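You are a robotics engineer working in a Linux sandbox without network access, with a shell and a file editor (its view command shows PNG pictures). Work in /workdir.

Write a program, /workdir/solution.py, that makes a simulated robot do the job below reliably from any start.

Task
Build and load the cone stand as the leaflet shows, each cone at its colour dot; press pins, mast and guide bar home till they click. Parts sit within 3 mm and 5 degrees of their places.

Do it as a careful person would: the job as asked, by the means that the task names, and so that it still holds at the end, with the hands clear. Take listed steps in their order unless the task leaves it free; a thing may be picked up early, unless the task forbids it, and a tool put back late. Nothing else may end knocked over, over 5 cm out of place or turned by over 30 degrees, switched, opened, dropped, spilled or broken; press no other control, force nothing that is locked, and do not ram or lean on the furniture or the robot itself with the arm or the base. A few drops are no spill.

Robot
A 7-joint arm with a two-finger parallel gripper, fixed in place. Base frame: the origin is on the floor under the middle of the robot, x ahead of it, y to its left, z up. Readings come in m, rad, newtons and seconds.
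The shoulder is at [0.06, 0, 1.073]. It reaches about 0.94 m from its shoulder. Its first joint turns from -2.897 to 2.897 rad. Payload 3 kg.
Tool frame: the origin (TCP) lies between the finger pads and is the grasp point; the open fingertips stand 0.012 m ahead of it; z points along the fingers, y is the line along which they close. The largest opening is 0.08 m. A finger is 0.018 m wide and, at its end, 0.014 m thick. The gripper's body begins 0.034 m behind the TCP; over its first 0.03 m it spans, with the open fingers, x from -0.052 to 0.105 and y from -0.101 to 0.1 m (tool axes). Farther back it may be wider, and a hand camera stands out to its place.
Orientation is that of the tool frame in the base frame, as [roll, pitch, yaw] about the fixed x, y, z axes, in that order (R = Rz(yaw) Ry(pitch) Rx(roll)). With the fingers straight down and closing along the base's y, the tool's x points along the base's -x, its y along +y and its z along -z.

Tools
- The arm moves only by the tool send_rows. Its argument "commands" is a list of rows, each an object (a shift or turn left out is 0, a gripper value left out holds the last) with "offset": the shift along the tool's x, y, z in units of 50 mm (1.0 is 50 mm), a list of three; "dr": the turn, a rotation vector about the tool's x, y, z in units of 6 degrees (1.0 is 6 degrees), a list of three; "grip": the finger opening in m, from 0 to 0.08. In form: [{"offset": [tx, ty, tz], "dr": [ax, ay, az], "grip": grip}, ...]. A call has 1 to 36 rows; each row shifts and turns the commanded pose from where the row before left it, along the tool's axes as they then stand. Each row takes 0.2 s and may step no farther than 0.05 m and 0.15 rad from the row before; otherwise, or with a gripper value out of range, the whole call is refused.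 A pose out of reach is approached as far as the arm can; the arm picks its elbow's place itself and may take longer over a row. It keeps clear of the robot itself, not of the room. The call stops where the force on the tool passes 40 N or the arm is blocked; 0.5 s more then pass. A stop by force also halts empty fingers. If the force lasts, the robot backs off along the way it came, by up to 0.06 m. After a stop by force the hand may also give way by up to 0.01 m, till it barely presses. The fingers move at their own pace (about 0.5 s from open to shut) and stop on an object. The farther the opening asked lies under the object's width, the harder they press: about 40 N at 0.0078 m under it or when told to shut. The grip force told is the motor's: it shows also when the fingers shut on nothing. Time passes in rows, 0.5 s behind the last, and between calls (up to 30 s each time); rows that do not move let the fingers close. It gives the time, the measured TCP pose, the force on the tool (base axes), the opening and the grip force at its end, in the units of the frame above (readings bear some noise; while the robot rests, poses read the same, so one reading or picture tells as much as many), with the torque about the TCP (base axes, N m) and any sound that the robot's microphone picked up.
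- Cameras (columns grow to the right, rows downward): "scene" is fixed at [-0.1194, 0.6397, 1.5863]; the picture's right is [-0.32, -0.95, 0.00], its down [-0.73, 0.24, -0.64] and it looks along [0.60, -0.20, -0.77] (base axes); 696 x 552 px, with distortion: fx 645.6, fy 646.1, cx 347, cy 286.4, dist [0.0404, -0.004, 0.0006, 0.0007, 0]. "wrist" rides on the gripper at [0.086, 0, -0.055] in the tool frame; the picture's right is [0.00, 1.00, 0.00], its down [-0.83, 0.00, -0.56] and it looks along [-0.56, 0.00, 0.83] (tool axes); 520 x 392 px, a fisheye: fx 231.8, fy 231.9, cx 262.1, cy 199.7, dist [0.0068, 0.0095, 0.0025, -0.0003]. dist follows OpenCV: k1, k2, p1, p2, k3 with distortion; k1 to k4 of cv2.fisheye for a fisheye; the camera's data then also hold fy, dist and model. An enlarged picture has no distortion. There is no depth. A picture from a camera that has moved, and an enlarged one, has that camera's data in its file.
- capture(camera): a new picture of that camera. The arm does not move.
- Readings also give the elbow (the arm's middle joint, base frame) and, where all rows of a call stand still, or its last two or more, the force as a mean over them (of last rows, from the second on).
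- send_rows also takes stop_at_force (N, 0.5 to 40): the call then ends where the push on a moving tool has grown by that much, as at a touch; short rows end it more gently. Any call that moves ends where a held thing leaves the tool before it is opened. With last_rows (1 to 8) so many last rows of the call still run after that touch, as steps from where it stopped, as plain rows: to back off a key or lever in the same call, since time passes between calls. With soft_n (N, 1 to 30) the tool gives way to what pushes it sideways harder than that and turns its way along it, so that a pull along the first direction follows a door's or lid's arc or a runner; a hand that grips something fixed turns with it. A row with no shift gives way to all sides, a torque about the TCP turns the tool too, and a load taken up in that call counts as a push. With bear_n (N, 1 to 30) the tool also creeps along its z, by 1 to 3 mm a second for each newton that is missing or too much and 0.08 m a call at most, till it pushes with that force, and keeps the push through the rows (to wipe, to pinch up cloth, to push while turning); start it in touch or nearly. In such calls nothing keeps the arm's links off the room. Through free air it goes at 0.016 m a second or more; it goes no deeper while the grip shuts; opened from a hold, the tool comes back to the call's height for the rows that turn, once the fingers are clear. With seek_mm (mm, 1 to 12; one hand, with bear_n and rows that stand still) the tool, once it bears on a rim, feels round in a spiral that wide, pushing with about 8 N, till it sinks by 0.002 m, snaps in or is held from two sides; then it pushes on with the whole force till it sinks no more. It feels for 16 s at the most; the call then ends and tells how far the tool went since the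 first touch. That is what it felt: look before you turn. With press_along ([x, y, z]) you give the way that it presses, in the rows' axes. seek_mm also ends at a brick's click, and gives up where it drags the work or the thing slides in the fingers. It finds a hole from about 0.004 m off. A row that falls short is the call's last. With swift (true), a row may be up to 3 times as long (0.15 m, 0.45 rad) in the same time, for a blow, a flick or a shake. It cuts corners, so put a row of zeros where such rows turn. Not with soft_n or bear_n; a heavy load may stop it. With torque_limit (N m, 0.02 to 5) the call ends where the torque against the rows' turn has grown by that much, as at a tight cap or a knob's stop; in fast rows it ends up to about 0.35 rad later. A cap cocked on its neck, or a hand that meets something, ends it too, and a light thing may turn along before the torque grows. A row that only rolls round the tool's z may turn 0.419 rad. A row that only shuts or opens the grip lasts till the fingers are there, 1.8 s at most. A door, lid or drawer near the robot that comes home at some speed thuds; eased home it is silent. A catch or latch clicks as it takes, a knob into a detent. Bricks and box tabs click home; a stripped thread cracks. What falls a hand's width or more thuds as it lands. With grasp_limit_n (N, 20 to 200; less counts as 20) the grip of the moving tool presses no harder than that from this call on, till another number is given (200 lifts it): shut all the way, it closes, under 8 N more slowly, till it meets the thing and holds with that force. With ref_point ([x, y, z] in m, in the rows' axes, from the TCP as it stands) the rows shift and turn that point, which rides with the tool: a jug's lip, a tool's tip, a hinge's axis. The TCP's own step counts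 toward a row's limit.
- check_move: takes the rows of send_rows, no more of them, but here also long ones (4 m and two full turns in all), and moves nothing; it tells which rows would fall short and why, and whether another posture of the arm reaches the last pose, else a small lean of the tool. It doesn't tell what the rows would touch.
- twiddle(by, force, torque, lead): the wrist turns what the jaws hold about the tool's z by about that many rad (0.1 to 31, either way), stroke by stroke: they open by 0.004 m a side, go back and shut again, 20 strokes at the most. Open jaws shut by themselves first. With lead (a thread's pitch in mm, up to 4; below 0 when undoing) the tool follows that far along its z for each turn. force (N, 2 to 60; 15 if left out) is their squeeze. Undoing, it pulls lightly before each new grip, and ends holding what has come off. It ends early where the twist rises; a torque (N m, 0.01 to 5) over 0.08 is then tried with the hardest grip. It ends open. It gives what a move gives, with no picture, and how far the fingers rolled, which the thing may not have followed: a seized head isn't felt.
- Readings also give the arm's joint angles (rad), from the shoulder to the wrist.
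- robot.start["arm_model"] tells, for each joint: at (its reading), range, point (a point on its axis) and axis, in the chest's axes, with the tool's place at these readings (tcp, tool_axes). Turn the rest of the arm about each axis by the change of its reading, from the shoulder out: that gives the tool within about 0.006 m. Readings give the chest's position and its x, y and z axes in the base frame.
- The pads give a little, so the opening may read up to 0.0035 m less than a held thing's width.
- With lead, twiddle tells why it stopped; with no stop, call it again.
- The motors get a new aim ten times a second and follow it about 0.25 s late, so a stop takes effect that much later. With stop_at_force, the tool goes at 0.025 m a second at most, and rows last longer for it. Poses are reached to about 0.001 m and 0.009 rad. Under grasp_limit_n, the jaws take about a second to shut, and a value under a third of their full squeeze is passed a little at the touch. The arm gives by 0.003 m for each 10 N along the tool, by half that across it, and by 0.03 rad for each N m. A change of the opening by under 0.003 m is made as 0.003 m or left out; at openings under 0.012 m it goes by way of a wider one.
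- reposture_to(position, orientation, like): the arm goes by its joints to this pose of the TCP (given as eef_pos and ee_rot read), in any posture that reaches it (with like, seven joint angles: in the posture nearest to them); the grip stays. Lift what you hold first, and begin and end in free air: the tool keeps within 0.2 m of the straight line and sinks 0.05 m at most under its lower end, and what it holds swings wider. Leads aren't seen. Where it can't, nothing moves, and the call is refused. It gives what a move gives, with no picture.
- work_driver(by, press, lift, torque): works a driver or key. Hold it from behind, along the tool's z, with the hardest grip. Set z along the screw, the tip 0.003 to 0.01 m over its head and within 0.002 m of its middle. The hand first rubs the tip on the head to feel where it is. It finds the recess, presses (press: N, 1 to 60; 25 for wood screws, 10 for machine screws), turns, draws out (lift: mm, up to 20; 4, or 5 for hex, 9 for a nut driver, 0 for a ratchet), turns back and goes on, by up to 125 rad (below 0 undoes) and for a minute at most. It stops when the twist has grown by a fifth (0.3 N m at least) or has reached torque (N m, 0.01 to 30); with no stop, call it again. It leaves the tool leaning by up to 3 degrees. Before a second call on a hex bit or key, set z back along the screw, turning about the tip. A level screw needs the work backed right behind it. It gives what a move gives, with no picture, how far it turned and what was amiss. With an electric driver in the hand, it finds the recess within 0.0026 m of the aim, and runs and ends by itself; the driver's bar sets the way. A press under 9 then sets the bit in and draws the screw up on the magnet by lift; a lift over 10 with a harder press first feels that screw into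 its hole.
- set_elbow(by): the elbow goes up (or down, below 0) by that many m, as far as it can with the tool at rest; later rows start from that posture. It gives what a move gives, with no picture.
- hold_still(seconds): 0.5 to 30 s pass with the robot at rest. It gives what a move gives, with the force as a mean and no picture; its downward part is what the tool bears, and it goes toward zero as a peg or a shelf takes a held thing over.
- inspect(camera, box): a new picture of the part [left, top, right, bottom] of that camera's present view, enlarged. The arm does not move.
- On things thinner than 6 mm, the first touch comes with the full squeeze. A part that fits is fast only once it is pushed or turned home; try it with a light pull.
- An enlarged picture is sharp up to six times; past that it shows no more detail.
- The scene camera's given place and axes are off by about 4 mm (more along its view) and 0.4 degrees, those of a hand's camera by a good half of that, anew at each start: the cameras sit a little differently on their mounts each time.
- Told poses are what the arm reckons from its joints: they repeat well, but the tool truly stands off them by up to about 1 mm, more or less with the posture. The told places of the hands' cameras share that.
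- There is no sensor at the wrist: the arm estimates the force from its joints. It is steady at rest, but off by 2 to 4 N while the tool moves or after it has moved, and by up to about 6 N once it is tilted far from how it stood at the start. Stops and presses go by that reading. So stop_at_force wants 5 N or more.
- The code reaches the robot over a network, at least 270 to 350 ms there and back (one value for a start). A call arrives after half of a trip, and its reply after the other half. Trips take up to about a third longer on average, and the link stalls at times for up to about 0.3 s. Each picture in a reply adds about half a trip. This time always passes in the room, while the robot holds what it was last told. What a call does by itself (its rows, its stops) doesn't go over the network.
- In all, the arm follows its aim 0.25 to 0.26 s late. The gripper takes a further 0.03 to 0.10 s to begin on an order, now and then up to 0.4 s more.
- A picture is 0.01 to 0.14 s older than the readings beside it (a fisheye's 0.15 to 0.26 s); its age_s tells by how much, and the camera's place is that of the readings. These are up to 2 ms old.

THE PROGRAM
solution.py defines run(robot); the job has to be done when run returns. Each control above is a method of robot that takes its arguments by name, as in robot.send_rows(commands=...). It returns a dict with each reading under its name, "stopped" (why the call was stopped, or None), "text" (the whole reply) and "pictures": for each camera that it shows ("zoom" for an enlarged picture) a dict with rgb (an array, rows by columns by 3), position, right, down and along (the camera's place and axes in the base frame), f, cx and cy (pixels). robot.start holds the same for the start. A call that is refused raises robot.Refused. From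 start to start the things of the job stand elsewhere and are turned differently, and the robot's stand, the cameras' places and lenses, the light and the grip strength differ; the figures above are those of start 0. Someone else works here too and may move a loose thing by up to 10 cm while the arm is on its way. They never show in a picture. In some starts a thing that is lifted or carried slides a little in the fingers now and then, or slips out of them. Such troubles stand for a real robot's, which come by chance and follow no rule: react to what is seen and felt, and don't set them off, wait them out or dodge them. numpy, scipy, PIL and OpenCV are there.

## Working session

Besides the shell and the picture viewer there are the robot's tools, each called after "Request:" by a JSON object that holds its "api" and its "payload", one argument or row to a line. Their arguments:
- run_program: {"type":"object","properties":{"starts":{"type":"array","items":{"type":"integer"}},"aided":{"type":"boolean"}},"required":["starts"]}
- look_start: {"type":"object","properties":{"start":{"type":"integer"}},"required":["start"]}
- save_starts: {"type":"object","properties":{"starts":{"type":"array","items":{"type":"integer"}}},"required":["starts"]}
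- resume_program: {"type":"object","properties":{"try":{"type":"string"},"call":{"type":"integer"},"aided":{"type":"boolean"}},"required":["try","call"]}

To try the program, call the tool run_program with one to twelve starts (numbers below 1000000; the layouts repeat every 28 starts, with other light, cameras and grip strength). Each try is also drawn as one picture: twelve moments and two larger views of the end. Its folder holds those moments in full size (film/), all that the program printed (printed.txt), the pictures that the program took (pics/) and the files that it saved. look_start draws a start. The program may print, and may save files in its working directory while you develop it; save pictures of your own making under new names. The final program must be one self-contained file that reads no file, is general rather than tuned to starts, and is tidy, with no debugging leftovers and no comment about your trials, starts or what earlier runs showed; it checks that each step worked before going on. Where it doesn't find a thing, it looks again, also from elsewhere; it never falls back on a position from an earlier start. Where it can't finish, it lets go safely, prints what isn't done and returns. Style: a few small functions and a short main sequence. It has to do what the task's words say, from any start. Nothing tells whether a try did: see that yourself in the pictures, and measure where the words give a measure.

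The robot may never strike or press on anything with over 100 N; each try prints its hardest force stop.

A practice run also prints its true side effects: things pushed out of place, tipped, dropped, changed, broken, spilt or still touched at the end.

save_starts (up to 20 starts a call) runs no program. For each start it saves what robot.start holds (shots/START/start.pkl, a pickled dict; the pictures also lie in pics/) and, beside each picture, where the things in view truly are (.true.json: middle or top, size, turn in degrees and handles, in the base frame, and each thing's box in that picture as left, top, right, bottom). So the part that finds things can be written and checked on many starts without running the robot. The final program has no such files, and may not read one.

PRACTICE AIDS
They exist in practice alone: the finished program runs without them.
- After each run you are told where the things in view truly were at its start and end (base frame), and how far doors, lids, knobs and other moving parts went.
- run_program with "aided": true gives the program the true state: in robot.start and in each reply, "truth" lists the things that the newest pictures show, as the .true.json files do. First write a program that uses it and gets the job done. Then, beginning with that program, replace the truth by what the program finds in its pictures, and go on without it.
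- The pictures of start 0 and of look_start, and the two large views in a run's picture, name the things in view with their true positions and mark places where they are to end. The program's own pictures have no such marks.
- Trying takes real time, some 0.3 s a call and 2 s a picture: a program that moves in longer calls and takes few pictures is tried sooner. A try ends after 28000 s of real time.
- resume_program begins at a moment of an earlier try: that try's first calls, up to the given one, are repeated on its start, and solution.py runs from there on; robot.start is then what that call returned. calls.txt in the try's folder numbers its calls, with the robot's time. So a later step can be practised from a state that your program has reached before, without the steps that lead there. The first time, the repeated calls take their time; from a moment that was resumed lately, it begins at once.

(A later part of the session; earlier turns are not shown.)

```bash
cd /workdir && cat src/30_camera.py src/40_fit.py src/50_arm.py
```

```text
# ---------------------------------------------------------------- pictures

class View:
    """A picture and its camera, corrected by `mount` (a shift and a turn in the camera's axes)."""

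    def __init__(self, data, mount=np.zeros(6)):
        u, _, v = np.linalg.svd(np.stack([data["right"], data["down"], data["along"]], 1))
        self.told = Pose(data["position"], u @ v)
        self.pose = self.told.nudged(mount)
        self.f = np.array([data["f"], data.get("fy", data["f"])])
        self.centre = np.array([data["cx"], data["cy"]])
        self.model, self.dist = data.get("model"), data.get("dist")
        self.rgb, self.blurs = data["rgb"], {}
        self.hidden = np.zeros(self.rgb.shape[:2], np.uint8)
        if self.model == "fisheye":
            rows, columns = np.indices(self.hidden.shape)
            self.hidden[np.hypot(columns - data["cx"], rows - data["cy"]) > 1.08 * data["f"]] = 1

    def pixels(self, points):
        q = self.pose.inv(points)
        if self.model == "fisheye":
            r = np.maximum(np.hypot(q[..., 0], q[..., 1]), 1e-9)
            t = np.arctan2(r, q[..., 2])
            flat = q[..., :2] * (t * np.polyval([*self.dist[::-1], 1], t * t) / r)[..., None]
        else:
            flat = q[..., :2] / np.maximum(q[..., 2:], 1e-3)
            if self.model:
                flat = flat * (1 + self.dist[0] * (flat ** 2).sum(-1, keepdims=True))
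        return flat * self.f + self.centre

    def on_level(self, pixels, height):
        """The points at a height that the pixels show (not for the fisheye)."""
        flat = (pixels - self.centre) / self.f
        if self.model:
            flat = flat / (1 + self.dist[0] * (flat ** 2).sum(-1, keepdims=True))
        rays = np.c_[flat, np.ones(len(flat))] @ self.pose.R.T
        return self.pose.p + rays * (height - self.pose.p[2]) / np.minimum(rays[:, 2:], -1e-3)

    def hide(self, points):
        """Leave out what the hull of these points covers."""
        points = points[self.pose.inv(points)[:, 2] > 0.005]
        if len(points):
            hull = cv2.convexHull(np.clip(self.pixels(points), -30000, 30000).astype("i4"))
            cv2.fillConvexPoly(self.hidden, hull, 1)

    def shows(self, pixels):
        height, width = self.hidden.shape
        x, y = np.moveaxis(np.round(pixels).astype(int), -1, 0)
        inside = (x > 1) & (y > 1) & (x < width - 2) & (y < height - 2)
        return inside & (self.hidden[np.clip(y, 0, height - 1), np.clip(x, 0, width - 1)] == 0)

    def blurred(self, sigma):
        level = max(-1, round(2 * np.log2(sigma)))
        if level not in self.blurs:
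            self.blurs[level] = cv2.GaussianBlur(self.rgb.astype("f4"), (0, 0), 2 ** (level / 2))
        return self.blurs[level]


def sample(image, pixels):
    """The image's values at a table of pixels."""
    return cv2.remap(image, pixels.astype("f4"), None, cv2.INTER_LINEAR, borderMode=cv2.BORDER_REPLICATE)


# ---------------------------------------------------------------- fitting outlines to pictures

STEPS = np.arange(-12, 13)


def outline(shape, pose, view):
    """The edge points that a camera sees, and their outward normals across the line of sight."""
    sight = pose.inv(view.pose.p) - shape.at
    a, b = (shape.face_a * sight).sum(1) > 0, (shape.face_b * sight).sum(1) > 0
    keep = np.flatnonzero(((a != b) & shape.convex) | (a & b & shape.sharp))
    keep = keep[view.shows(view.pixels(pose(shape.at[keep])))]
    normal = unit(np.cross(shape.along[keep], sight[keep]))
    normal *= np.where(((shape.face_a[keep] + shape.face_b[keep]) * normal).sum(1) < 0, -1, 1)[:, None]
    return pose(shape.at[keep]), normal @ pose.R.T


def edge_strength(view, points, normals, step):
    """Edges met across each outline point: their offsets (in steps) and strengths (0 to 1)."""
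    at = view.pixels(points)
    across = view.pixels(points + normals * step) - at
    image = view.blurred(0.6 * np.median(np.linalg.norm(across, axis=1)))
    line = at[:, None] + across[:, None] * np.arange(STEPS[0] - 2, STEPS[-1] + 3)[:, None]
    aside = across[:, None, ::-1] * (1.5, -1.5)
    left, right = sample(image, line + aside), sample(image, line - aside)
    seen = (left + right + sample(image, line)) / 3
    level = np.sqrt(np.median(seen.mean(2), axis=1)[:, None] / 128 + 0.1)
    change = np.linalg.norm(seen[:, 2:] - seen[:, :-2], axis=2) / level
    slant = np.linalg.norm(left - right, axis=2)[:, 1:-1] / level
    before, here, after = change[:, :-2], change[:, 1:-1], change[:, 2:]
    offset = STEPS + np.clip((after - before) / (2 * np.maximum(2 * here - before - after, 1e-6)), -0.5, 0.5)
    clear = np.maximum(here - slant[:, 1:-1], 0) ** 2
    return offset, clear / (clear + 12 ** 2) * (here >= before) * (here > after)


def best_step(slopes, offsets, strengths, so_far, wide):
    """The step of the pose that brings most outline points onto edges, and how well each then lies on one."""
    table = np.pad(np.minimum(ndimage.gaussian_filter1d(strengths, 1, axis=1, mode="constant"), 0.4), ((0, 0), (1, 1)))

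    def best(tries):
        index = np.clip(np.round(tries @ slopes.T) - STEPS[0] + 1, 0, len(STEPS) + 1).astype(int)
        return tries[(table[np.arange(len(table)), index].mean(1) - 0.002 * ((so_far + tries) ** 2).sum(1)).argmax()]

    def near(width):
        return strengths * np.exp(-0.5 * ((offsets - (slopes @ step)[:, None]) / width) ** 2)

    step, random = np.zeros(6), np.random.default_rng(0)
    for scale in np.array([1, 0.5, 0.25])[:3 * wide] * min(1, 9 / np.abs(slopes).sum(1).mean()):
        step = best(np.r_[[step], step + random.normal(size=(400, 6)) * scale])
    for way in np.linalg.eigh(slopes.T @ slopes)[1].T[::-1]:
        step = best(step + np.linspace(-8, 8, 17)[:, None] * way / max(np.abs(slopes @ way).max(), 5))
    for width in (2, 1.5, 1.5, 1, 1, 1):
        pull = near(width)
        weight = pull.sum(1) / (pull.sum(1) + 0.3) / (4 * width ** 2)
        aim = (pull * offsets).sum(1) / (pull.sum(1) + 1e-9)
        step = np.linalg.solve((slopes.T * weight) @ slopes + np.eye(6), slopes.T @ (weight * aim) - so_far)
    return step, near(2).max(1)


def descend(shape, guess, views, frame, spread, finest):
    """Step from coarse edges to fine ones; the pose reached, and the share of the outline that lies on an edge."""
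    local, total = frame.inv @ guess, np.zeros(6)
    sway = np.linalg.norm(np.cross(local(shape.at)[::7, None], np.diag(spread[3:])), axis=2).max()
    pitch = max(np.linalg.norm(spread[:3]) + sway, 4 * finest) / 6
    for stage, pitch in enumerate([pitch, *np.geomspace(pitch, finest, 2 + int(np.log2(max(pitch / finest, 1))))]):
        now, found = frame.nudged(total * spread), []
        for view in views:
            at, normal = outline(shape, now @ local, view)
            if len(at):
                slopes = np.c_[normal @ now.R, np.cross(at - now.p, normal) @ now.R] * spread / pitch
                found.append((slopes, *edge_strength(view, at, normal, pitch)))
        if sum(len(one[0]) for one in found) < 20:
            return guess, 0.0
        step, on_edge = best_step(*map(np.concatenate, zip(*found)), total, stage < 2)
        total = total + step
    return frame.nudged(total * spread) @ local, float(on_edge.sum() / (len(on_edge) + 30))


def fit(shape, guess, views, frame, shifts, turns, finest=0.15 * MM, tries=0):
    """The pose that lays the outline on the pictures' edges, and how well it does.

    The guess may be off by about `shifts` (mm) along and `turns` (degrees) round the axes of `frame`.
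    Further tries set out from near the guess and from near the best pose so far.
    """
    spread, random = np.r_[np.multiply(shifts, MM), np.multiply(turns, DEG)], np.random.default_rng(0)
    best = descend(shape, guess, views, frame, spread, finest)
    for number in range(tries):
        start = frame.nudged(random.normal(size=6) * spread * 0.7 * (number > 0)) @ frame.inv @ (guess, best[0])[number % 2]
        best = max(best, descend(shape, start, views, frame, 0.4 * spread, finest), key=lambda one: one[1])
    return best


def refit(part, views, shifts, turns, finest=0.15 * MM, tries=0):
    """The part where the pictures show it, and how well it fits.  It may be off across, up and in its lean."""
    frame = Pose(part.pose(Z * part.kind.sunk / 2) if part.planted else part.middle, turn(Z * yaw_of(part.pose.R)))
    spin = 0 if part.kind.round and part.upright else turns[1]
    shape = part.kind.shape
    if part.planted:
        shape = Shape(shape.skin, *(column[shape.at[:, 2] > part.kind.sunk] for column in shape[1:]))
    pose, quality = fit(shape, part.pose, views, frame, (shifts[0], shifts[0], shifts[1]),
                        (turns[0], turns[0], spin), finest, tries)
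    return Part(part.kind, pose), quality


# ---------------------------------------------------------------- the arm

LENS = Pose((0.086, 0, -0.055), np.c_[Y, turn(Y * -34.2 * DEG) @ -X, turn(Y * -34.2 * DEG) @ Z])
PALM = block((-21, 21), (-102, 102), (-100, -34), 6)
HAND = np.r_[PALM, block((-32, 32), (-102, 102), (-100, -60), 8), block((-52, -31), (-18, 18), (-85, -47), 6),
             block((75, 107), (-14, 14), (-80, -47), 6), block((30, 80), (-6, 6), (-100, -66), 6),
             block((-46, 46), (-65, 90), (-160, -100), 10), block((-48, 48), (-48, 48), (-270, -160), 12)]
FINGER = np.r_[block((-9.5, 9.5), (0, 14), (-8, 12), 4), block((-10.5, 10.5), (0, 26), (-36, -8), 4)]
BALL = unit(block((-1, 1), (-1, 1), (-1, 1), 0.3))


def fingers(opening):
    return [(FINGER + Y * opening / 2) * (1, side, 1) for side in (1, -1)]


def facing(yaw, tilt=0.0):
    """Tool axes with the fingers down, the camera looking toward `yaw` and the tips swung that way by `tilt`."""
    return turn(Z * yaw) @ turn(Y * (np.pi - tilt))


def yaw_of(R):
    return np.arctan2(-R[0, 1], R[1, 1])


def wrapped(a):
    return (a + np.pi) % (2 * np.pi) - np.pi


class Joints:
    """The arm's joints: they tell in advance which poses it reaches, and where its wrist then is."""

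    def __init__(self, start):
        model = start["arm_model"]
        chest = Pose(start["chest position"], np.transpose(start["chest axes"]))
        self.at, (self.low, self.high) = np.array(model["at"]), np.transpose(model["range"]) + [[0.1], [-0.1]]
        self.low[3] = 0.75  # the elbow keeps a little bend
        self.points, self.axes = chest(model["point"]), np.array(model["axis"]) @ chest.R.T
        self.tool = chest @ Pose(model["tcp"], np.transpose(model["tool_axes"]))

    def bearing(self, pose):
        return np.arctan2(*(pose.p - self.points[0])[1::-1])

    def twist(self, pose):
        """Roughly the last joint's angle at a pose."""
        middle = (self.low[6] + self.high[6]) / 2
        return middle + wrapped(self.bearing(pose) - yaw_of(pose.R) - middle)

    def forward(self, q):
        R, p, points, axes = np.tile(np.eye(3), (len(q), 1, 1)), np.zeros((len(q), 3)), [], []
        for j in range(7):
            axes.append(R @ self.axes[j])
            points.append(R @ self.points[j] + p)
            step = Rotation.from_rotvec(axes[j] * (q[:, j:j + 1] - self.at[j])).as_matrix()
            R, p = step @ R, np.einsum("nij,nj->ni", step, p - points[j]) + points[j]
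        return R @ self.tool.p + p, R @ self.tool.R, np.stack(points, 1), np.stack(axes, 1)

    def solve(self, poses, q=None):
        """For each pose: whether it is reached, the joint angles, and points on the wrist."""
        goal_p, goal_R = np.array([pose.p for pose in poses]), np.array([pose.R for pose in poses])
        if q is None:
            q = np.array([(self.bearing(pose), 0.3, 0, 1.8, 0, 1.0, self.twist(pose)) for pose in poses])
        for _ in range(20):
            p, R, points, axes = self.forward(q)
            miss = np.c_[goal_p - p, 0.3 * Rotation.from_matrix(goal_R @ R.swapaxes(1, 2)).as_rotvec()]
            J = np.concatenate([np.cross(axes, p[:, None] - points), 0.3 * axes], 2)
            step = (J @ np.linalg.solve(J.swapaxes(1, 2) @ J + 2e-4 * np.eye(6), miss[..., None]))[..., 0]
            q = np.clip(q + step / np.maximum(np.abs(step).max(1, keepdims=True) / 0.4, 1), self.low, self.high)
        wrist = [points[:, 5, None] + axes[:, 5, None] * side + 0.055 * BALL for side in (-0.06, 0, 0.06)]
        return np.linalg.norm(miss, axis=1) < 1.5 * MM, q, np.concatenate(wrist, 1)

    def allow(self, path):
        """Whether each pose of a path is reached, if need be from the posture at the pose before."""
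        reached, q, _ = self.solve(path)
        return reached.all() or (reached | self.solve(path, np.r_[q[:1], q[:-1]])[0]).all()

    def effort(self, q):
        """What speaks against postures: joints near their ends, a swung elbow, a straight or twisted wrist."""
        cramp = np.maximum(0.35 - np.minimum(q - self.low, self.high - q), 0).sum(1)
        return 2 * cramp + q[:, 2] ** 2 + 2 * np.maximum(0.2 - q[:, 5], 0) + 0.05 * q[:, 6] ** 2

    def line(self, a, b, step=0.04):
        """Poses that ease from a to b in a straight line, turning the way that the last joint allows."""
        spin = wrapped(self.bearing(b) - self.bearing(a)) - self.twist(b) + self.twist(a)
        lean = Rotation.from_matrix(a.R.T @ turn(-Z * spin) @ b.R).as_rotvec()
        rows = max(np.linalg.norm(b.p - a.p), 0.3 * (abs(spin) + np.linalg.norm(lean))) / step
        pace = np.ones(max(int(np.ceil(rows)), 1) + (rows > 1.5))
        if len(pace) > 2:
            pace[[0, -1]] = 0.5
        return [Pose(a.p + (b.p - a.p) * t, turn(Z * spin * t) @ a.R @ turn(lean * t))
                for t in np.cumsum(pace) / pace.sum()]


def as_rows(path):
    steps = [a.inv @ b for a, b in zip(path, path[1:])]
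    return [{"offset": (s.p / 0.05).tolist(), "dr": (Rotation.from_matrix(s.R).as_rotvec() / (6 * DEG)).tolist()}
            for s in steps]


class Arm:
    """Moves the tool and takes pictures.  `pose` is where the tool was last sent, as the wrist camera tells it."""

    def __init__(self, robot):
        self.robot, self.reading, self.joints = robot, robot.start, Joints(robot.start)
        self.fisheye, self.mount = View(robot.start["pictures"]["wrist"]), np.zeros(6)
        self.offset, self.clicked = Pose((0, 0, 0)), False
        self.centre = np.zeros(3)  # where pictures show the middle between the fingers, in the tool's frame
        self.pose = self.measured

    @property
    def reckoned(self):
        return Pose(self.reading["eef_pos"], Rotation.from_euler("xyz", self.reading["ee_rot"]).as_matrix())

    @property
    def measured(self):
        return self.offset @ self.reckoned

    @property
    def opening(self):
        return self.reading["gripper_width"]

    def follow(self, path, grip=None, **options):
        """Run through the poses; False if something stopped the tool on the way."""
        for first in range(0, len(path), 36):
            part = path[first:first + 36]
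            rows = as_rows([self.pose, *part])
            if grip is not None:
                rows[0]["grip"] = float(grip)
            self.reading = self.robot.send_rows(commands=rows, **options)
            self.clicked |= "snap" in str(self.reading.get("heard"))
            if self.reading["stopped"] or any("out of reach" in key for key in self.reading):
                self.pose = self.measured
                return False
            self.pose = part[-1]
        return True

    def go(self, *stops, **options):
        """Move in straight lines from stop to stop, and come to rest at each."""
        legs = zip((self.pose, *stops), stops)
        return self.follow([pose for a, b in legs for pose in [*self.joints.line(a, b), b]], **options)

    def ease(self, *stops, **options):
        """Like `go`, but making up for how far the tool now stands off."""
        self.pose = self.measured
        return self.go(*stops, **options)

    def settle(self, pose):
        """Go to a pose as exactly as can be."""
        self.go(pose)
        for _ in range(3):
            if np.linalg.norm((self.measured.p - pose.p)[:2]) > 0.35 * MM:
                self.ease(pose)

    def feel(self, way, reach):
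        """Bear lightly on a rim and feel round for the hole."""
        self.follow([self.pose] * 2, bear_n=9, seek_mm=reach, press_along=(way @ self.pose.R).tolist())
        self.pose = self.measured

    @property
    def askew(self):
        """Whether the elbow has wandered to one side."""
        return abs(self.reading["joint angles"][2]) > 0.7

    def straighten(self):
        like = self.joints.solve([self.pose])[1][0].tolist()
        with suppress(self.robot.Refused):
            self.reading = self.robot.reposture_to(position=self.reading["eef_pos"], orientation=self.reading["ee_rot"], like=like)
            self.pose = self.measured

    def grip(self, opening, force=200):
        if not self.follow([self.pose] * 4, grip=opening, grasp_limit_n=force):
            self.follow([self.pose] * 3, grip=opening)

    def holds(self, kind):
        """Whether the fingers press on something that wide.  On felt the force flickers, so it is read again."""
        for _ in range(2):
            if self.reading["gripper_force"] < 0.7:
                self.reading = self.robot.hold_still(seconds=0.5)
        return self.opening > kind.width / 2 and self.reading["gripper_force"] >= 0.7

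    def looks(self, part):
        """An enlarged picture of a part, and of a long part a second one of what lies near its foot."""
        skin = part.skin
        reach = np.linalg.norm(skin - part.pose.p, axis=1)
        return [self.look(points) for points in [skin, skin[reach < 0.055]][:1 + (reach.max() > 0.125)]]

    def look(self, points=None):
        """A wrist picture, enlarged round the points if some are given and in view."""
        low = high = [0, 0]
        if points is not None:
            self.fisheye.pose = (self.pose @ LENS).nudged(self.mount)
            pixels, size = self.fisheye.pixels(points), self.fisheye.hidden.shape[::-1]
            low, high = np.clip([pixels.min(0) - 12, pixels.max(0) + 12], 0, size).astype(int).tolist()
        if min(np.subtract(high, low)) < 10:
            view = View(self.robot.capture(camera="wrist")["pictures"]["wrist"], self.mount)
        else:
            view = View(self.robot.inspect(camera="wrist", box=low + high)["pictures"]["zoom"], self.mount)
        self.pose = view.told @ LENS.inv
        self.offset = self.pose @ self.reckoned.inv
        for body in [PALM, *fingers(self.opening)]:
            view.hide(self.pose(body))
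        return view
```

```bash
cd /workdir && cat src/60_base.py src/70_survey.py
```

```text
# ---------------------------------------------------------------- finding the base

MARKS = np.r_[HOLES, DOTS]
BASE_HEIGHT = 0.77  # roughly; the spacing of the marks tells it exactly


def spots(view, size):
    """Pixels of the round spots, about `size` pixels wide, that stand out from a plain ground."""
    ground = cv2.medianBlur(view.rgb, 2 * int(1.5 * size) + 1)
    depth = 1 - (view.blurred(0.7) / (ground + 1.0)).min(-1)
    labels, found = ndimage.label(depth > 0.22)[0], [np.zeros((0, 2))]
    for number, box in enumerate(ndimage.find_objects(labels), 1):
        spot = labels[box] == number
        if 0.1 < spot.sum() / size ** 2 < 3 and spot.mean() > 0.55:
            weight = np.clip(depth[box] / np.percentile(depth[box][spot], 40) - 0.2, 0, 0.6)
            y, x = ndimage.center_of_mass(weight * ndimage.binary_dilation(spot))
            found.append([(x + box[1].start, y + box[0].start)])
    return np.concatenate(found)


def find_marks(view, height):
    """The base's rough pose from one picture and the pixels of its marks (nan where not seen), or None."""
    middle = view.on_level(np.array([view.rgb.shape[1::-1]]) / 2, height)
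    pixels = spots(view, min(9 * MM * view.f[0] / view.pose.inv(middle)[0, 2], 40))
    places = view.on_level(pixels, height)
    colours = sample(view.blurred(0.7), pixels[None])[0].max(1) if len(pixels) else []
    best, most = None, 6
    for a, b in itertools.permutations(places, 2):
        scale = np.linalg.norm(b - a) / np.linalg.norm(HOLES[3] - HOLES[0])
        if abs(scale - 1) < 0.08:
            base = Pose((a + b) / 2, np.c_[unit(b - a), np.cross(Z, unit(b - a)), Z])
            local = base.inv(places) / scale
            base.p = view.pose.p + (base.p - view.pose.p) / scale
            misses, index = cKDTree(local).query(MARKS)
            seen, on_base = misses < 4 * MM, (np.abs(local[:, :2]) < (0.145, 0.038)).all(1).sum()
            worth = 1.5 * seen.sum() - 0.5 * on_base
            if worth >= most and colours[index[:4]].mean() < colours[index[4:]].mean():
                best, most = (base, np.where(seen[:, None], pixels[index], np.nan)), worth
    return best


def base_guesses(arm):
    """Rough poses of the base: from the scene camera, then from both cameras as the arm swings over the table."""
    start, views = arm.pose, [View(arm.robot.start["pictures"]["scene"])]
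    for bearing in (20, 50, 80, -10, -40, None):
        yield from (found[0] for found in (find_marks(view, BASE_HEIGHT) for view in views) if found)
        if bearing is not None:
            arm.go(Pose((0, 0, 0), turn(Z * bearing * DEG)) @ Pose(start.p + 0.05 * X, facing(0)))
            views = [View(arm.robot.capture(camera="scene")["pictures"]["scene"]),
                     arm.look(arm.pose(grid((-0.2, 0.05), (-0.2, 0.2), [0.25])))]


def measure_base(guess, sightings):
    """The base's pose and how the camera sits on its mount, from the marks seen from several sides."""
    def base_at(x):
        return guess.nudged(np.r_[x[6:9], 0, 0, x[9]])

    def misses(x):
        marks, errors = base_at(x)(MARKS), []
        for view, pixels in sightings:
            view.pose = view.told.nudged(x[:6])
            errors.append((view.pixels(marks) - pixels) / view.f * view.pose.inv(marks)[:, 2:])
        return np.r_[np.nan_to_num(np.ravel(errors)) / MM, x[:6] / 0.02]

    x = least_squares(misses, np.zeros(10), loss="soft_l1", f_scale=0.3, x_scale=MM).x
    return base_at(x), x[:6], np.percentile(np.abs(misses(x)), 90) * MM


# ---------------------------------------------------------------- finding things on the table

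def tints(view, base):
    """A picture's colours in the terms of COLOURS."""
    logs = np.log(view.blurred(0.7) + 8)
    board = view.pixels(base(grid(np.arange(-0.38, 0.38, 0.01), np.arange(-0.14, 0.16, 0.01), [BOARD])))
    logs -= np.median(sample(logs, board[None])[0, view.shows(board)], axis=0)
    return logs @ np.array([[1, -1, 0], [0, -1, 1], [1 / 3, 1 / 3, 1 / 3]], "f4").T


def novelty(now, before):
    """How surely each pixel has changed between the tints of two pictures from one place."""
    around = np.ones((3, 3))
    change = np.maximum(np.maximum(now - cv2.dilate(before, around), cv2.erode(before, around) - now), 0)
    return cv2.GaussianBlur(np.minimum(np.linalg.norm(change * np.float32([12, 12, 6]), axis=-1), 1), (0, 0), 0.8)


def streaks(tint):
    """How clearly and which way a picture is streaked at each pixel: a vector at twice the angle of the slope."""
    y, x = np.gradient(tint[..., 2])
    across, diagonal, total = (cv2.GaussianBlur(one, (0, 0), 1.5) for one in (x * x - y * y, 2 * x * y, x * x + y * y))
    return np.dstack([across, diagonal]) / (total[..., None] + 0.05 ** 2)


class Volume:
    """The space over the table, and how each cell of it looks in pictures from several sides."""
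    CELL, CORNER, SIZE = 5 * MM, np.array([-0.56, -0.24, TABLE]), (240, 130, 28)

    def __init__(self, base, views, before=()):
        self.base, self.views, self.tints = base, views, [tints(view, base) for view in views]
        self.changes = [novelty(now, then) for now, then in zip(self.tints, before)]
        self.cells = self.CORNER + self.CELL * np.moveaxis(np.indices(self.SIZE), 0, -1)
        points = base(self.cells.reshape(self.SIZE[0], -1, 3))
        self.pixels = [view.pixels(points).astype("f4") for view in views]
        self.weights = np.float32([view.shows(pixels) * 0.3 / np.linalg.norm(points - view.pose.p, axis=-1)
                                   for view, pixels in zip(views, self.pixels)]).reshape(-1, *self.SIZE)

    def votes(self, images):
        return np.reshape([sample(*pair) for pair in zip(images, self.pixels)], self.weights.shape) * (self.weights > 0)

    def poll(self, images, doubt=0.3):
        return (self.votes(images) * self.weights).sum(0) / (doubt + self.weights.sum(0))

    def likeness(self, colour):
        middle, tolerance = np.float32(COLOURS[colour])
        return [np.exp(-0.7 * np.square(np.square((tint - middle) / tolerance)).sum(-1)) for tint in self.tints]

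    def search(self, like, inside, outside, rests, least):
        """Poses, best first, that put the points `inside` on high values of `like` and those `outside` on low ones."""
        like = np.pad(np.moveaxis(like, 2, 0), ((0, 0), (60, 60), (60, 60)), "edge")

        def mean_at(points):
            index = np.round((points - Z * TABLE) / self.CELL).astype(int) + (60, 60, 0)
            return sum(like[np.clip(k, 0, len(like) - 1), i:i + self.SIZE[0], j:j + self.SIZE[1]]
                       for i, j, k in index) / len(index)

        worth = np.array([mean_at(rest(inside)) - mean_at(rest(outside)) for rest in rests])
        best = worth.max(0)
        peaks = np.argwhere((best == ndimage.maximum_filter(best, 9)) & (best > least))
        return [self.base @ rests[worth[:, i, j].argmax()].shifted(self.cells[i, j, 0] * (1, 1, 0))
                for i, j in sorted(peaks, key=lambda peak: -best[tuple(peak)])]

    def guesses(self, kind, count, levels=(BOARD, TABLE)):
        """Where parts of a kind seem to stand or lie, going by their colour."""
        like, yaws = self.poll(self.likeness(kind.colour)), [turn(Z * a * DEG) for a in range(0, 360, 10)]
        if kind is BAR:
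            along, top = np.arange(-0.125, 0.126, 0.01), [0.025]
            inside = grid(along, [0], top)
            outside = np.r_[grid(along, (-0.015, 0.015), top), grid([-0.14, 0.14] * 8, [0], top)]
            ways = [[Pose(Z * z, turn(Z * a * DEG)) for z in levels for a in range(0, 180, 4)]]
            like, count = like * (np.abs(self.cells[..., :2]) > (0.17, 0.055)).any(-1), 1
        else:
            some = np.random.default_rng(0).choice(len(kind.shape.at), 80)
            at, outward = kind.shape.at[some], unit(kind.shape.face_a + kind.shape.face_b)[some]
            inside, outside = at - 3 * MM * outward, at + 10 * MM * outward
            lying = [Pose(Z * (z + kind.width / 2), R @ turn(X * np.pi / 2)) @ Pose(-Z * kind.length / 2)
                     for z in levels for R in yaws]
            ways = [[Pose(Z * z) for z in levels], lying][:1 if kind is PAD else 2]
        return [Part(kind, pose) for rests in ways for pose in self.search(like, inside, outside, rests, 0.12)[:count]]

    def newness(self, part):
        """How much the pictures have changed where they show a part."""
        return np.mean([sample(change, view.pixels(part.skin[None, ::5])) for change, view in zip(self.changes, self.views)])

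    def rods(self, kind, count):
        """Where thin parts of a kind seem to lie at any angle, going by the streaks that are new."""
        images = [streaks(tint) * (change * (view.hidden == 0))[..., None]
                  for tint, change, view in zip(self.tints, self.changes, self.views)]
        length, random = np.ptp(kind.shape.skin @ kind.long_way), np.random.default_rng(0)

        def worth(middles, ways):
            line, total = middles[:, None] + ways[:, None] * np.linspace(-0.5, 0.5, 13)[:, None] * length, 0
            for view, image in zip(self.views, images):
                pixels = view.pixels(line)
                x, y = np.moveaxis(unit(np.diff(pixels, axis=1)), -1, 0)
                seen = sample(image, (pixels[:, 1:] + pixels[:, :-1]) / 2)
                total += seen[..., 0] * (y * y - x * x) - seen[..., 1] * 2 * x * y
            return np.sqrt(np.maximum(total, 0) / len(images)).mean(1)

        odds = self.poll([np.linalg.norm(image, axis=-1) for image in images], 1).astype(float).ravel() ** 4 + 1e-12
        middles = self.base(random.choice(self.cells.reshape(-1, 3), 10000, p=odds / odds.sum()))
        ways = unit(random.normal(size=middles.shape))
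        for scale in np.geomspace(10, 1, 40) * MM:
            across, along, sway = random.normal(size=(3, 2, *ways.shape)) * scale
            middles = np.concatenate([middles, *(middles + across / 2 + ways * along[..., :1] * 2)])
            ways = np.concatenate([ways, *unit(ways + sway * 2 / length)])
            order = np.argsort(-worth(middles, ways))
            best = order[np.sort(np.unique(np.round(middles[order] / 0.012), axis=0, return_index=True)[1])[:500]]
            middles, ways = middles[best], ways[best]
        own = Pose(kind.shape.skin.mean(0), heading(kind.long_way)).inv
        return apart([Part(kind, Pose(middle, heading(way)) @ own) for middle, way in zip(middles, ways)])[:count]

    def cones_by_dots(self):
        """The kinds of cone in the order of the coloured dots."""
        white = np.array(COLOURS["white"][0])
        seen = np.median([sample(tint, view.pixels(self.base(DOTS))[None])[0] for view, tint in zip(self.views, self.tints)], 0)
        return max(itertools.permutations(CONES), key=lambda order: (
            unit((seen - white)[:, :2]) * unit(([COLOURS[kind.colour][0] for kind in order] - white)[:, :2])).sum())

    def furniture(self):
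        """Points on top of the leaflet and the basket, which are found by how they cover the table."""
        x, y = np.moveaxis(self.cells[..., 0, :2], -1, 0)
        covered = (1 - self.votes(self.likeness("table")).max(0)[..., 0]) * ((np.abs(x) > 0.395) | (y > 0.175)) * (y > 0)
        basket = covered * (self.poll(self.likeness("green"))[..., :16].max(2) > 0.4) > 0.5
        basket = ndimage.binary_opening(ndimage.binary_closing(basket, iterations=3), np.ones((12, 12)))
        tops = self.cells[basket, 0][:, None] + block((-4, 4), (-4, 4), (99, 100), 2)
        rests = [Pose(Z * TABLE, turn(Z * a * DEG)) for a in range(-30, 31, 2)]
        along = np.arange(-0.2, 0.21, 0.01)
        leaflet = self.search((covered * ~basket * (np.abs(x) < 0.4))[..., None], grid(along, (0.008, 0.03), [0]),
                              np.r_[grid(along, [-0.008], [0]), grid((-0.22, 0.22), (0.01, 0.02, 0.03, 0.04), [0])],
                              rests, 0.25)
        sheet = block((-215, 215), (0, 305), (0, 1), 1.5) @ turn(X * 60 * DEG).T
        return np.concatenate([self.base(tops.reshape(-1, 3)), *(pose(sheet) for pose in leaflet[:1])])


def jolted(part, random):
    """Another pose in which a part would look much the same."""
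    kind, centre = part.kind, part.skin.mean(0)
    size = np.linalg.norm(part.skin - centre, axis=1).max()
    R = turn(random.normal(size=3) * (0.8 if kind is HOLDER else 9 * MM / size))
    if not kind.round:
        R = R @ turn(part.pose.R @ kind.long_way * random.uniform(0, 2 * np.pi))
    pose = (part.flipped if kind.round and random.random() < 0.5 else part).pose
    shift = (random.normal(size=3) * 3 + part.pose.R @ kind.long_way * random.normal() * 6) * MM
    return Part(kind, Pose(centre + shift, R) @ Pose(-centre) @ pose)


def recognise(guess, views, tries, sure):
    """The part that fits best near a guess, and how well.  The tries end early once the fit is `sure`."""
    random = np.random.default_rng(0)
    best = refit(guess, views, (4, 4), (1 if guess.kind is BAR and not tries else 5, 6), 0.4 * MM)
    for number in range(tries):
        if best[1] > sure:
            break
        other = refit(jolted((guess, best[0], best[0])[number % 3], random), views, (4, 4), (10, 10), 0.4 * MM)
        best = max(best, other, key=lambda one: one[1])
    return best


def convincing(part, quality):
    return quality > (0.1 if part.kind is BAR else 0.13)


def find(homes, guesses, views, ground):
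    """The parts that fit the wide pictures well near their homes or the guesses, best first."""
    found = [refit(home, views, (1.5, 0.3), (0.5, 1), 0.4 * MM) for home in homes]
    for guess in guesses:
        if not any(quality > 0.2 + 0.1 * (part.kind is HOLDER) and same_place(part, guess) for part, quality in found):
            found.append(recognise(guess, views, 0, 1))
            if guess.kind is HOLDER and found[-1][1] > 0.1:
                found.append(recognise(found[-1][0], views, 30, 0.33))
    return apart(levelled(part, ground.base) for part, quality in sorted(found, key=lambda one: -one[1])
                 if convincing(part, quality) and ground.lift(part.skin, 2 * MM) > -6 * MM)


def levelled(part, base):
    """A part that all but stands or lies on the base, the board, the table or a peg is taken to do so."""
    part = max(part.ends, key=lambda end: end.pose.axis[2])
    kind, axis = part.kind, part.pose.axis
    R = heading(axis) if kind.round else part.pose.R
    rest = axis * (1, 1, 0) if kind.sunk else Z
    if angle(axis, rest) < 4 * DEG:
        R = swing(axis, rest) @ R
    part = Part(kind, Pose(part.middle, R) @ Pose(-Z * kind.length / 2))
    gaps = np.array([0, BOARD, TABLE, *PEGS[:kind is PAD, 2]]) - base.inv(part.skin)[:, 2].min()
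    gap = min(gaps, key=abs)
    return Part(kind, part.pose.shifted(Z * gap)) if abs(gap) < 4 * MM and (part.lying or not kind.sunk) else part


def same_place(a, b):
    return a.kind is b.kind and np.linalg.norm(a.middle - b.middle) < 0.03


def apart(parts):
    """The parts, without those that are in the place of an earlier one."""
    kept = []
    for part in parts:
        if not any(same_place(part, other) for other in kept):
            kept.append(part)
    return kept
```

```bash
cd /workdir && cat src/80_plan.py src/85_bench.py
```

```text
# ---------------------------------------------------------------- planning

class Relief:
    """The height of all that stands on the table."""
    CELL, CORNER, SIZE = 2 * MM, np.array([-0.7, -0.5]), np.array([700, 550])

    def __init__(self, base, points):
        self.base, self.top, self.widened = base, np.full(self.SIZE, TABLE, "f4"), {}
        self.add(points)

    def add(self, points):
        points = self.base.inv(points)
        np.maximum.at(self.top, self.index(points), points[:, 2])

    def index(self, points):
        return tuple(np.clip((points[:, :2] - self.CORNER) / self.CELL, 0, self.SIZE - 1).astype(int).T)

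    def lift(self, points, margin):
        """How far the points must be raised to be over all that comes within `margin` of them."""
        if margin not in self.widened:
            disc = cv2.getStructuringElement(cv2.MORPH_ELLIPSE, (2 * round(margin / self.CELL) + 1,) * 2)
            self.widened[margin] = cv2.dilate(self.top, disc)
        points = self.base.inv(points)
        return (self.widened[margin][self.index(points)] - points[:, 2]).max()


def hand(opening):
    """Points on the hand, with some room to spare ahead of its body."""
    return np.concatenate([HAND + 2 * MM * Z, *fingers(opening)])


Choice = namedtuple("Choice", "cost pose rise")
NO_CHOICE = Choice(np.inf, None, 0)


def best_pose(joints, relief, poses, body, give):
    """Of the tool poses, raised by at most `give` where need be, the one with most room and the easiest posture."""
    choices = []
    for pose in (pose for pose in poses if pose.axis[2] < -0.45):
        points = pose(body)
        rise = max(relief.lift(points, 4 * MM) + 2 * MM, 0)
        if rise <= give:
            tight = sum(relief.lift(points, margin * MM) > rise - MM for margin in (6, 8, 10))
            choices.append(Choice(0.4 * tight + rise / (give + MM), pose.shifted(Z * rise), rise))
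    if choices:
        reached, q, wrists = joints.solve([choice.pose.shifted(Z * up) for up in (0, 0.1) for choice in choices])
        effort = np.where(reached, joints.effort(q), np.inf).reshape(2, -1).max(0)
        choices = [choice._replace(cost=choice.cost + more) for choice, more, wrist in zip(choices, effort, wrists)
                   if more < np.inf and relief.lift(wrist, 10 * MM) < -10 * MM]
    return min(choices, key=lambda choice: choice.cost, default=NO_CHOICE)


def plan_release(joints, relief, load, seat, slack=0):
    """The tool pose at which to let go of the load, a part in the tool's frame, so that it ends on its seat."""
    poses = [seat.pose @ spin @ load.pose.inv for spin in load.kind.spins]
    give = 14 * MM if seat.lying else load.kind.slide
    return best_pose(joints, relief, poses, hand(load.kind.opening), give + slack)


def squared(load):
    """A part in the tool's frame as the closing fingers leave it: midway between them and square to them."""
    axis, height = unit(load.pose.axis * (1, 0, 1)), load.pose.inv.p[2]
    squares = [Pose(load.pose(Z * height) * (1, 0, 1), np.c_[np.cross(Y, axis), Y, axis] @ turn(Z * spin * DEG))
               for spin in ([0] if load.kind.round else range(0, 360, 90))]
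    return Part(load.kind, max(squares, key=lambda one: np.trace(one.R.T @ load.pose.R)) @ Pose(-Z * height))


Hold = namedtuple("Hold", "cost end tool give")


def holds(part, seat):
    """The ways to hold a part on its way to its seat, those first in which the hand stays straightest."""
    kind, tilts, ways = part.kind, np.arange(-150, 151, 10) * DEG, []
    for end, tilt, roll, (height, side) in itertools.product(part.ends, tilts, kind.rolls, kind.grips):
        first, last = (abs(abs(tilt) - angle(one.pose.axis, Z)) for one in (end, seat))
        if max(first, last) < 63 * DEG:
            cost = (first ** 2 + last ** 2) / (35 * DEG) ** 2 + abs(roll) / 8 + 2 * (height != kind.grips[0][0])
            tool = Pose(Z * height, turn(Z * side * DEG) @ facing(0, tilt) @ turn(X * roll * DEG))
            fingertip = 12 * MM * np.cos(first) + 9.5 * MM * np.sin(first)
            bite = 1.5 * MM if end.lying and (kind.thin or seat.lying) else 6 * MM
            ways.append(Hold(cost, end, tool, fingertip - bite))
    return sorted(ways, key=lambda hold: hold.cost)


def plan_hold(joints, relief, hold):
    poses = [hold.end.pose @ spin @ hold.tool for spin in hold.end.kind.spins]
    return best_pose(joints, relief, poses, hand(hold.end.kind.opening), hold.give)


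def plan_grasp(joints, relief, part, seat):
    """The tool pose at which to take a part so that it can be set on its seat."""
    best = NO_CHOICE
    for hold in holds(part, seat):
        if hold.cost >= best.cost:
            break
        grasp = plan_hold(joints, relief, hold)
        if hold.cost + grasp.cost < best.cost:
            release = plan_release(joints, relief, squared(Part(part.kind, grasp.pose.inv @ hold.end.pose)), seat)
            best = min(best, grasp._replace(cost=hold.cost + grasp.cost + release.cost), key=lambda one: one.cost)
    return best


def plan_push(joints, relief, part, shift):
    """The tool pose from which shut fingers can push a lying part by a shift.  They may all but brush a wall."""
    way, skin, tips = unit(shift), part.skin, np.concatenate(fingers(0))
    tail = skin[skin @ way < (skin @ way).min() + 3 * MM]
    tail = np.r_[tail[:, :2].mean(0), max(tail[:, 2].min(), skin[:, 2].max() - 35 * MM)]
    body = np.r_[HAND, tips - 3.5 * MM * np.sign(tips) * (1, 1, 0)]
    for aside, (tilt, yaw) in itertools.product(np.array([0, 2, -2, 4, -4, 6, -6, 8, -8]) * MM,
                                                grid((0, 10, -10), range(0, 360, 90)) * DEG):
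        R = facing(np.arctan2(way[1], way[0]) + yaw, tilt)
        front = tips[tips[:, 2] > 9 * MM - part.kind.width / 2] @ R.T
        pose = Pose(tail + np.cross(Z, way) * aside - way * ((front @ way).max() + 7 * MM) - Z * front[:, 2].min(), R)
        swept = np.concatenate(body + dotted(0 * shift, shift + way * 7 * MM, 6 * MM)[:, None] @ R)
        choice = best_pose(joints, relief, [pose], np.r_[body, swept], 3 * MM)
        if choice.pose:
            return choice.pose
    return None


def free_spots(relief, part, lying):
    """Places on the board, the roomiest and nearest first, where a part can be put down and taken up again."""
    kind, lean, axis = part.kind, turn(Y * np.pi / 2 * lying), part.pose.axis
    R = lean @ turn(Z * np.pi / 2 * (lying and kind is BAR))
    if kind is MAST and part.lying:
        R = turn(-Z * np.arctan2(axis[1], axis[0])) @ part.pose.R
    rest = Pose((0, 0, 0), swing(R[:, 2], lean[:, 2]) @ R) @ Pose(-Z * kind.length / 2)
    skin = rest(kind.shape.skin)
    tool = Pose(rest(Z * kind.grips[0][0]) + Z * 14 * MM * lying, lean @ facing(0, 50 * DEG * lying))
    body, floor = np.r_[skin, tool(hand(kind.opening))], BOARD - skin[:, 2].min()
    places = sorted(grid(np.arange(-0.36, 0.37, 0.03), np.arange(-0.09, 0.14, 0.03), [floor]), key=np.linalg.norm)
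    yaws = (0, 180, 270, 225, 315, 90) if lying else (0,) if kind.round else (0, 90, 45, 135)
    for margin, place, yaw in itertools.product((30, 12), places, yaws):
        spot = Pose(place, turn(Z * yaw * DEG))
        if (np.abs(spot(skin[::20])[:, :2]) < (0.39, 0.15)).all() and relief.lift(relief.base(spot(body)), margin * MM) < MM:
            yield Part(kind, relief.base @ spot @ rest)


def route(joints, relief, start, goal, body, floor):
    """Stops on a way that goes straight up, across over all things and if it can over `floor`, and straight down."""
    hub, (first, last) = relief.base(-0.06 * Y), (facing(yaw_of(pose.R)) for pose in (start, goal))
    detours = [[], [Pose(start.p, first), Pose(goal.p, last)], [Pose(hub, start.R), Pose(hub, goal.R)],
               [Pose(start.p, first), Pose(hub, first), Pose(hub, last), Pose(goal.p, last)]]
    for floor, detour in itertools.product((floor, TABLE), detours):
        marks = [start, *detour, goal]
        level = [Pose(pose.p * (1, 1, 0), pose.R) for pose in marks]
        bodies = [pose(body) for a, b in zip(level, level[1:]) for pose in [a, *joints.line(a, b, 0.01)]]
        height = max(*(relief.lift(points, 14 * MM) + 12 * MM for points in bodies),
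                     hub[2] + floor - min(points[:, 2].min() for points in bodies))
        stops = [*(pose.shifted(Z * max(height - pose.p[2], 0)) for pose in marks), goal]
        if joints.allow([pose for a, b in zip(stops, stops[1:]) for pose in joints.line(a, b)]):
            return stops
    raise Trouble("the arm has no clear way there")


# ---------------------------------------------------------------- keeping track of the table

# Places over the base from which the whole board is seen: x and y in mm, and the hand's yaw and tilt in degrees.
STATIONS = [(-150, 20, 15, 0), (-280, -90, 65, 0), (-90, -100, 90, 10), (100, -110, 90, 20), (290, -90, 115, 0),
            (150, 20, 200, 0)]
PERCH = Pose((0, -0.13, 0.3), facing(90 * DEG))
COUNTS = {PIN: 4, PAD: 4, HOLDER: 4, **dict.fromkeys(CONES, 1), MAST: 1, BAR: 1}
HOMES = {PIN: RACK, PAD: PEGS, MAST: [STAND]}


class Bench:
    """Knows where the base, the loose and the fitted parts and the furniture are, and steers the arm among them."""

    def __init__(self, robot):
        self.arm, self.loose, self.furniture = Arm(robot), [], np.zeros((0, 3))
        self.base = self.stations = self.posts = self.first_sight = None
        self.leaflet, self.fitted = [], {}  # all jobs in order, each a kind of part and its post, and the parts fitted
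        self.load = self.origin = None  # what the fingers hold, in the tool's frame, and the pose where they took it
        self.suspects = []  # where the part in work may be if something goes wrong

    @property
    def jobs(self):
        return [job for job in self.leaflet if job not in self.fitted]

    @property
    def parts(self):
        return [*self.loose, *self.fitted.values()]

    def relief(self, planned=(), without=()):
        parts = [*planned, *(part for part in self.parts if part not in without)]
        return Relief(self.base, np.concatenate([self.base(FIXTURES), self.furniture, *(part.skin for part in parts)]))

    def target(self, kind, post):
        """A part as it is to end on a post: one of the holes or the socket.  A cone does not lean with its pin."""
        post = self.posts[post]
        return Part(kind, Pose(post.p, self.base.R if kind in CONES else post.R) @ Pose(Z * kind.seat))

    def missing(self, kind):
        return COUNTS[kind] - sum(part.kind is kind for part in self.parts)

    def possible(self, part):
        """Whether a part can be there: neither beyond the table's edge nor in the leaflet or the basket."""
        buried = Relief(self.base, self.furniture).lift(part.skin, 0)
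        return self.base.inv(part.middle)[1] > TABLE_EDGE and buried < 12 * MM

    def travel(self, goal, **options):
        """Loads are carried low; the empty hand stays over the height of any loose part.  Felt can seem lost and not be."""
        arm = self.arm
        body, floor = (np.r_[hand(arm.opening), self.load.skin], TABLE) if self.load else (hand(0.08), 0.1)
        if arm.askew and not self.load and arm.go(*route(arm.joints, self.relief(), arm.pose, self.base @ PERCH, body, floor)):
            arm.straighten()
        for _ in range(4):
            if arm.go(*route(arm.joints, self.relief(), arm.pose, goal, body, floor), **options):
                return
            if not (self.load and "left the tool" in str(arm.reading["stopped"]) and arm.holds(self.load.kind)):
                break
        raise Trouble("the arm was stopped on its way")

    def side_looks(self, part, pose):
        """Close pictures of a part from beside a tool pose.  They add what one line of sight does not tell."""
        sides = [pose @ Pose(Y * side) for side in (-0.07, 0.07)]
        station = best_pose(self.arm.joints, self.relief([part]), sides, hand(0.08) + 15 * MM * Z, 0.1).pose
        if station is None:
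            return []
        self.travel(station)
        return self.arm.looks(part)

    def tour(self):
        for station in self.stations:
            self.travel(station, grip=0.08)
            yield

    def measure(self, guess):
        """Measure the base and the camera's mount from several sides; the wide pictures, or None if it is not there."""
        self.base, sightings, views = guess, [], []
        self.stations = [guess @ Pose(np.array([x, y, 250]) * MM, facing(yaw * DEG, tilt * DEG))
                         for x, y, yaw, tilt in STATIONS]
        for _ in self.tour():
            views.append(self.arm.look())
            close = self.arm.look(guess(grid((-0.14, 0.14), (-0.05, 0.02), [0])))
            sightings += [(close, found[1]) for found in [find_marks(close, guess.p[2])] if found]
        if len(sightings) < 3:
            return None
        self.base, self.arm.mount, error = measure_base(guess, sightings)
        note("base", self.base.p * 1e3, len(sightings), error * 1e3)
        for view in views:
            view.pose = view.told.nudged(self.arm.mount)
        return views if error < 1.5 * MM else None

    def take_stock(self):
        """Find the base, the furniture and the parts, and list the jobs."""
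        views = next(filter(None, map(self.measure, base_guesses(self.arm))), None)
        if not views:
            raise Trouble("the base is not to be found")
        keep("survey", views, self.base)
        volume, ground = Volume(self.base, views), self.relief()
        self.furniture, self.first_sight = volume.furniture(), volume.tints
        self.posts = [self.base @ Pose(place) for place in (*HOLES, SOCKET)]
        self.leaflet = [(kind, post) for kinds in ([PIN] * 4, [PAD] * 4, [HOLDER] * 4, volume.cones_by_dots())
                        for post, kind in enumerate(kinds)] + [(MAST, 4), (BAR, 4)]
        for kind, count in COUNTS.items():
            homes = [Part(kind, self.base @ Pose(home)) for home in HOMES.get(kind, [])]
            guesses = volume.guesses(kind, count + 1) if kind.colour else []
            self.loose += list(filter(self.possible, find(homes, guesses, views, ground)))[:count]
        note("stock", *map(tell, self.loose))
        if any(map(self.missing, COUNTS)):
            self.search()

    def strike_off(self, views):
        """Forget the parts that are in doubt or that wide pictures no longer show where they were, and return them."""
        def quality(part):
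            return refit(part, views, (1.5, 1), (1, 1), 0.4 * MM)[1]

        gone = [part for part in self.loose if part not in self.suspects and not convincing(part, quality(part))]
        self.loose = [part for part in self.loose if part not in self.suspects + gone]
        topmost = {post: (kind, post) for kind, post in self.fitted}.values()
        pulled = [job for job in topmost if job[0].sunk and quality(self.fitted[job]) < 0.09]
        return self.suspects + gone + [self.fitted.pop(job) for job in pulled]

    def search(self):
        """Look over the table again, and then closely at each place where a missing part may be."""
        views = [self.arm.look() for _ in self.tour()]
        keep("survey", views, self.base, self.loose, list(self.fitted.values()), self.suspects)
        guesses = self.strike_off(views)
        for view, part in itertools.product(views, self.parts):
            view.hide(part.skin)
        volume = Volume(self.base, views, self.first_sight)
        for kind in filter(self.missing, COUNTS):
            count = self.missing(kind) + 2
            more = volume.rods(kind, count) if kind.thin else volume.guesses(kind, count, (0, BOARD, TABLE))
            guesses += filter(self.possible, more)
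        close = zip(*[[self.arm.look(guess.skin) for guess in guesses] for _ in self.tour()])
        close = list(close)
        keep("close", guesses, close)
        found = [recognise(guess, views, 30, 0.8 * guess.kind.clear) for guess, views in zip(guesses, close)]
        found = [(part, quality * self.credit(part, volume)) for part, quality in found]
        note("found", *[f"\n      {tell(guess)} -> {tell(part)} {quality:.2f}" for guess, (part, quality) in zip(guesses, found)])
        for part, quality in sorted(found, key=lambda one: -one[1]):
            known = any(same_place(part, other) for other in self.parts)
            if quality > 0.3 * part.kind.clear and self.missing(part.kind) and self.possible(part) and not known:
                self.loose.append(levelled(part, self.base))

    def credit(self, part, volume):
        """Straight edges can pass for a thin part, so one that has fallen over has to be new and to rest on something."""
        if not part.kind.thin or abs(part.pose.axis[2]) > 0.995:
            return 1
        buried = Relief(self.base, self.base(FIXTURES)).lift(part.core[15:16], 0) > 2 * MM
        return 1.2 * volume.newness(part) * (not buried and self.relief().lift(part.core, 0) > -part.kind.width - MM)
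```

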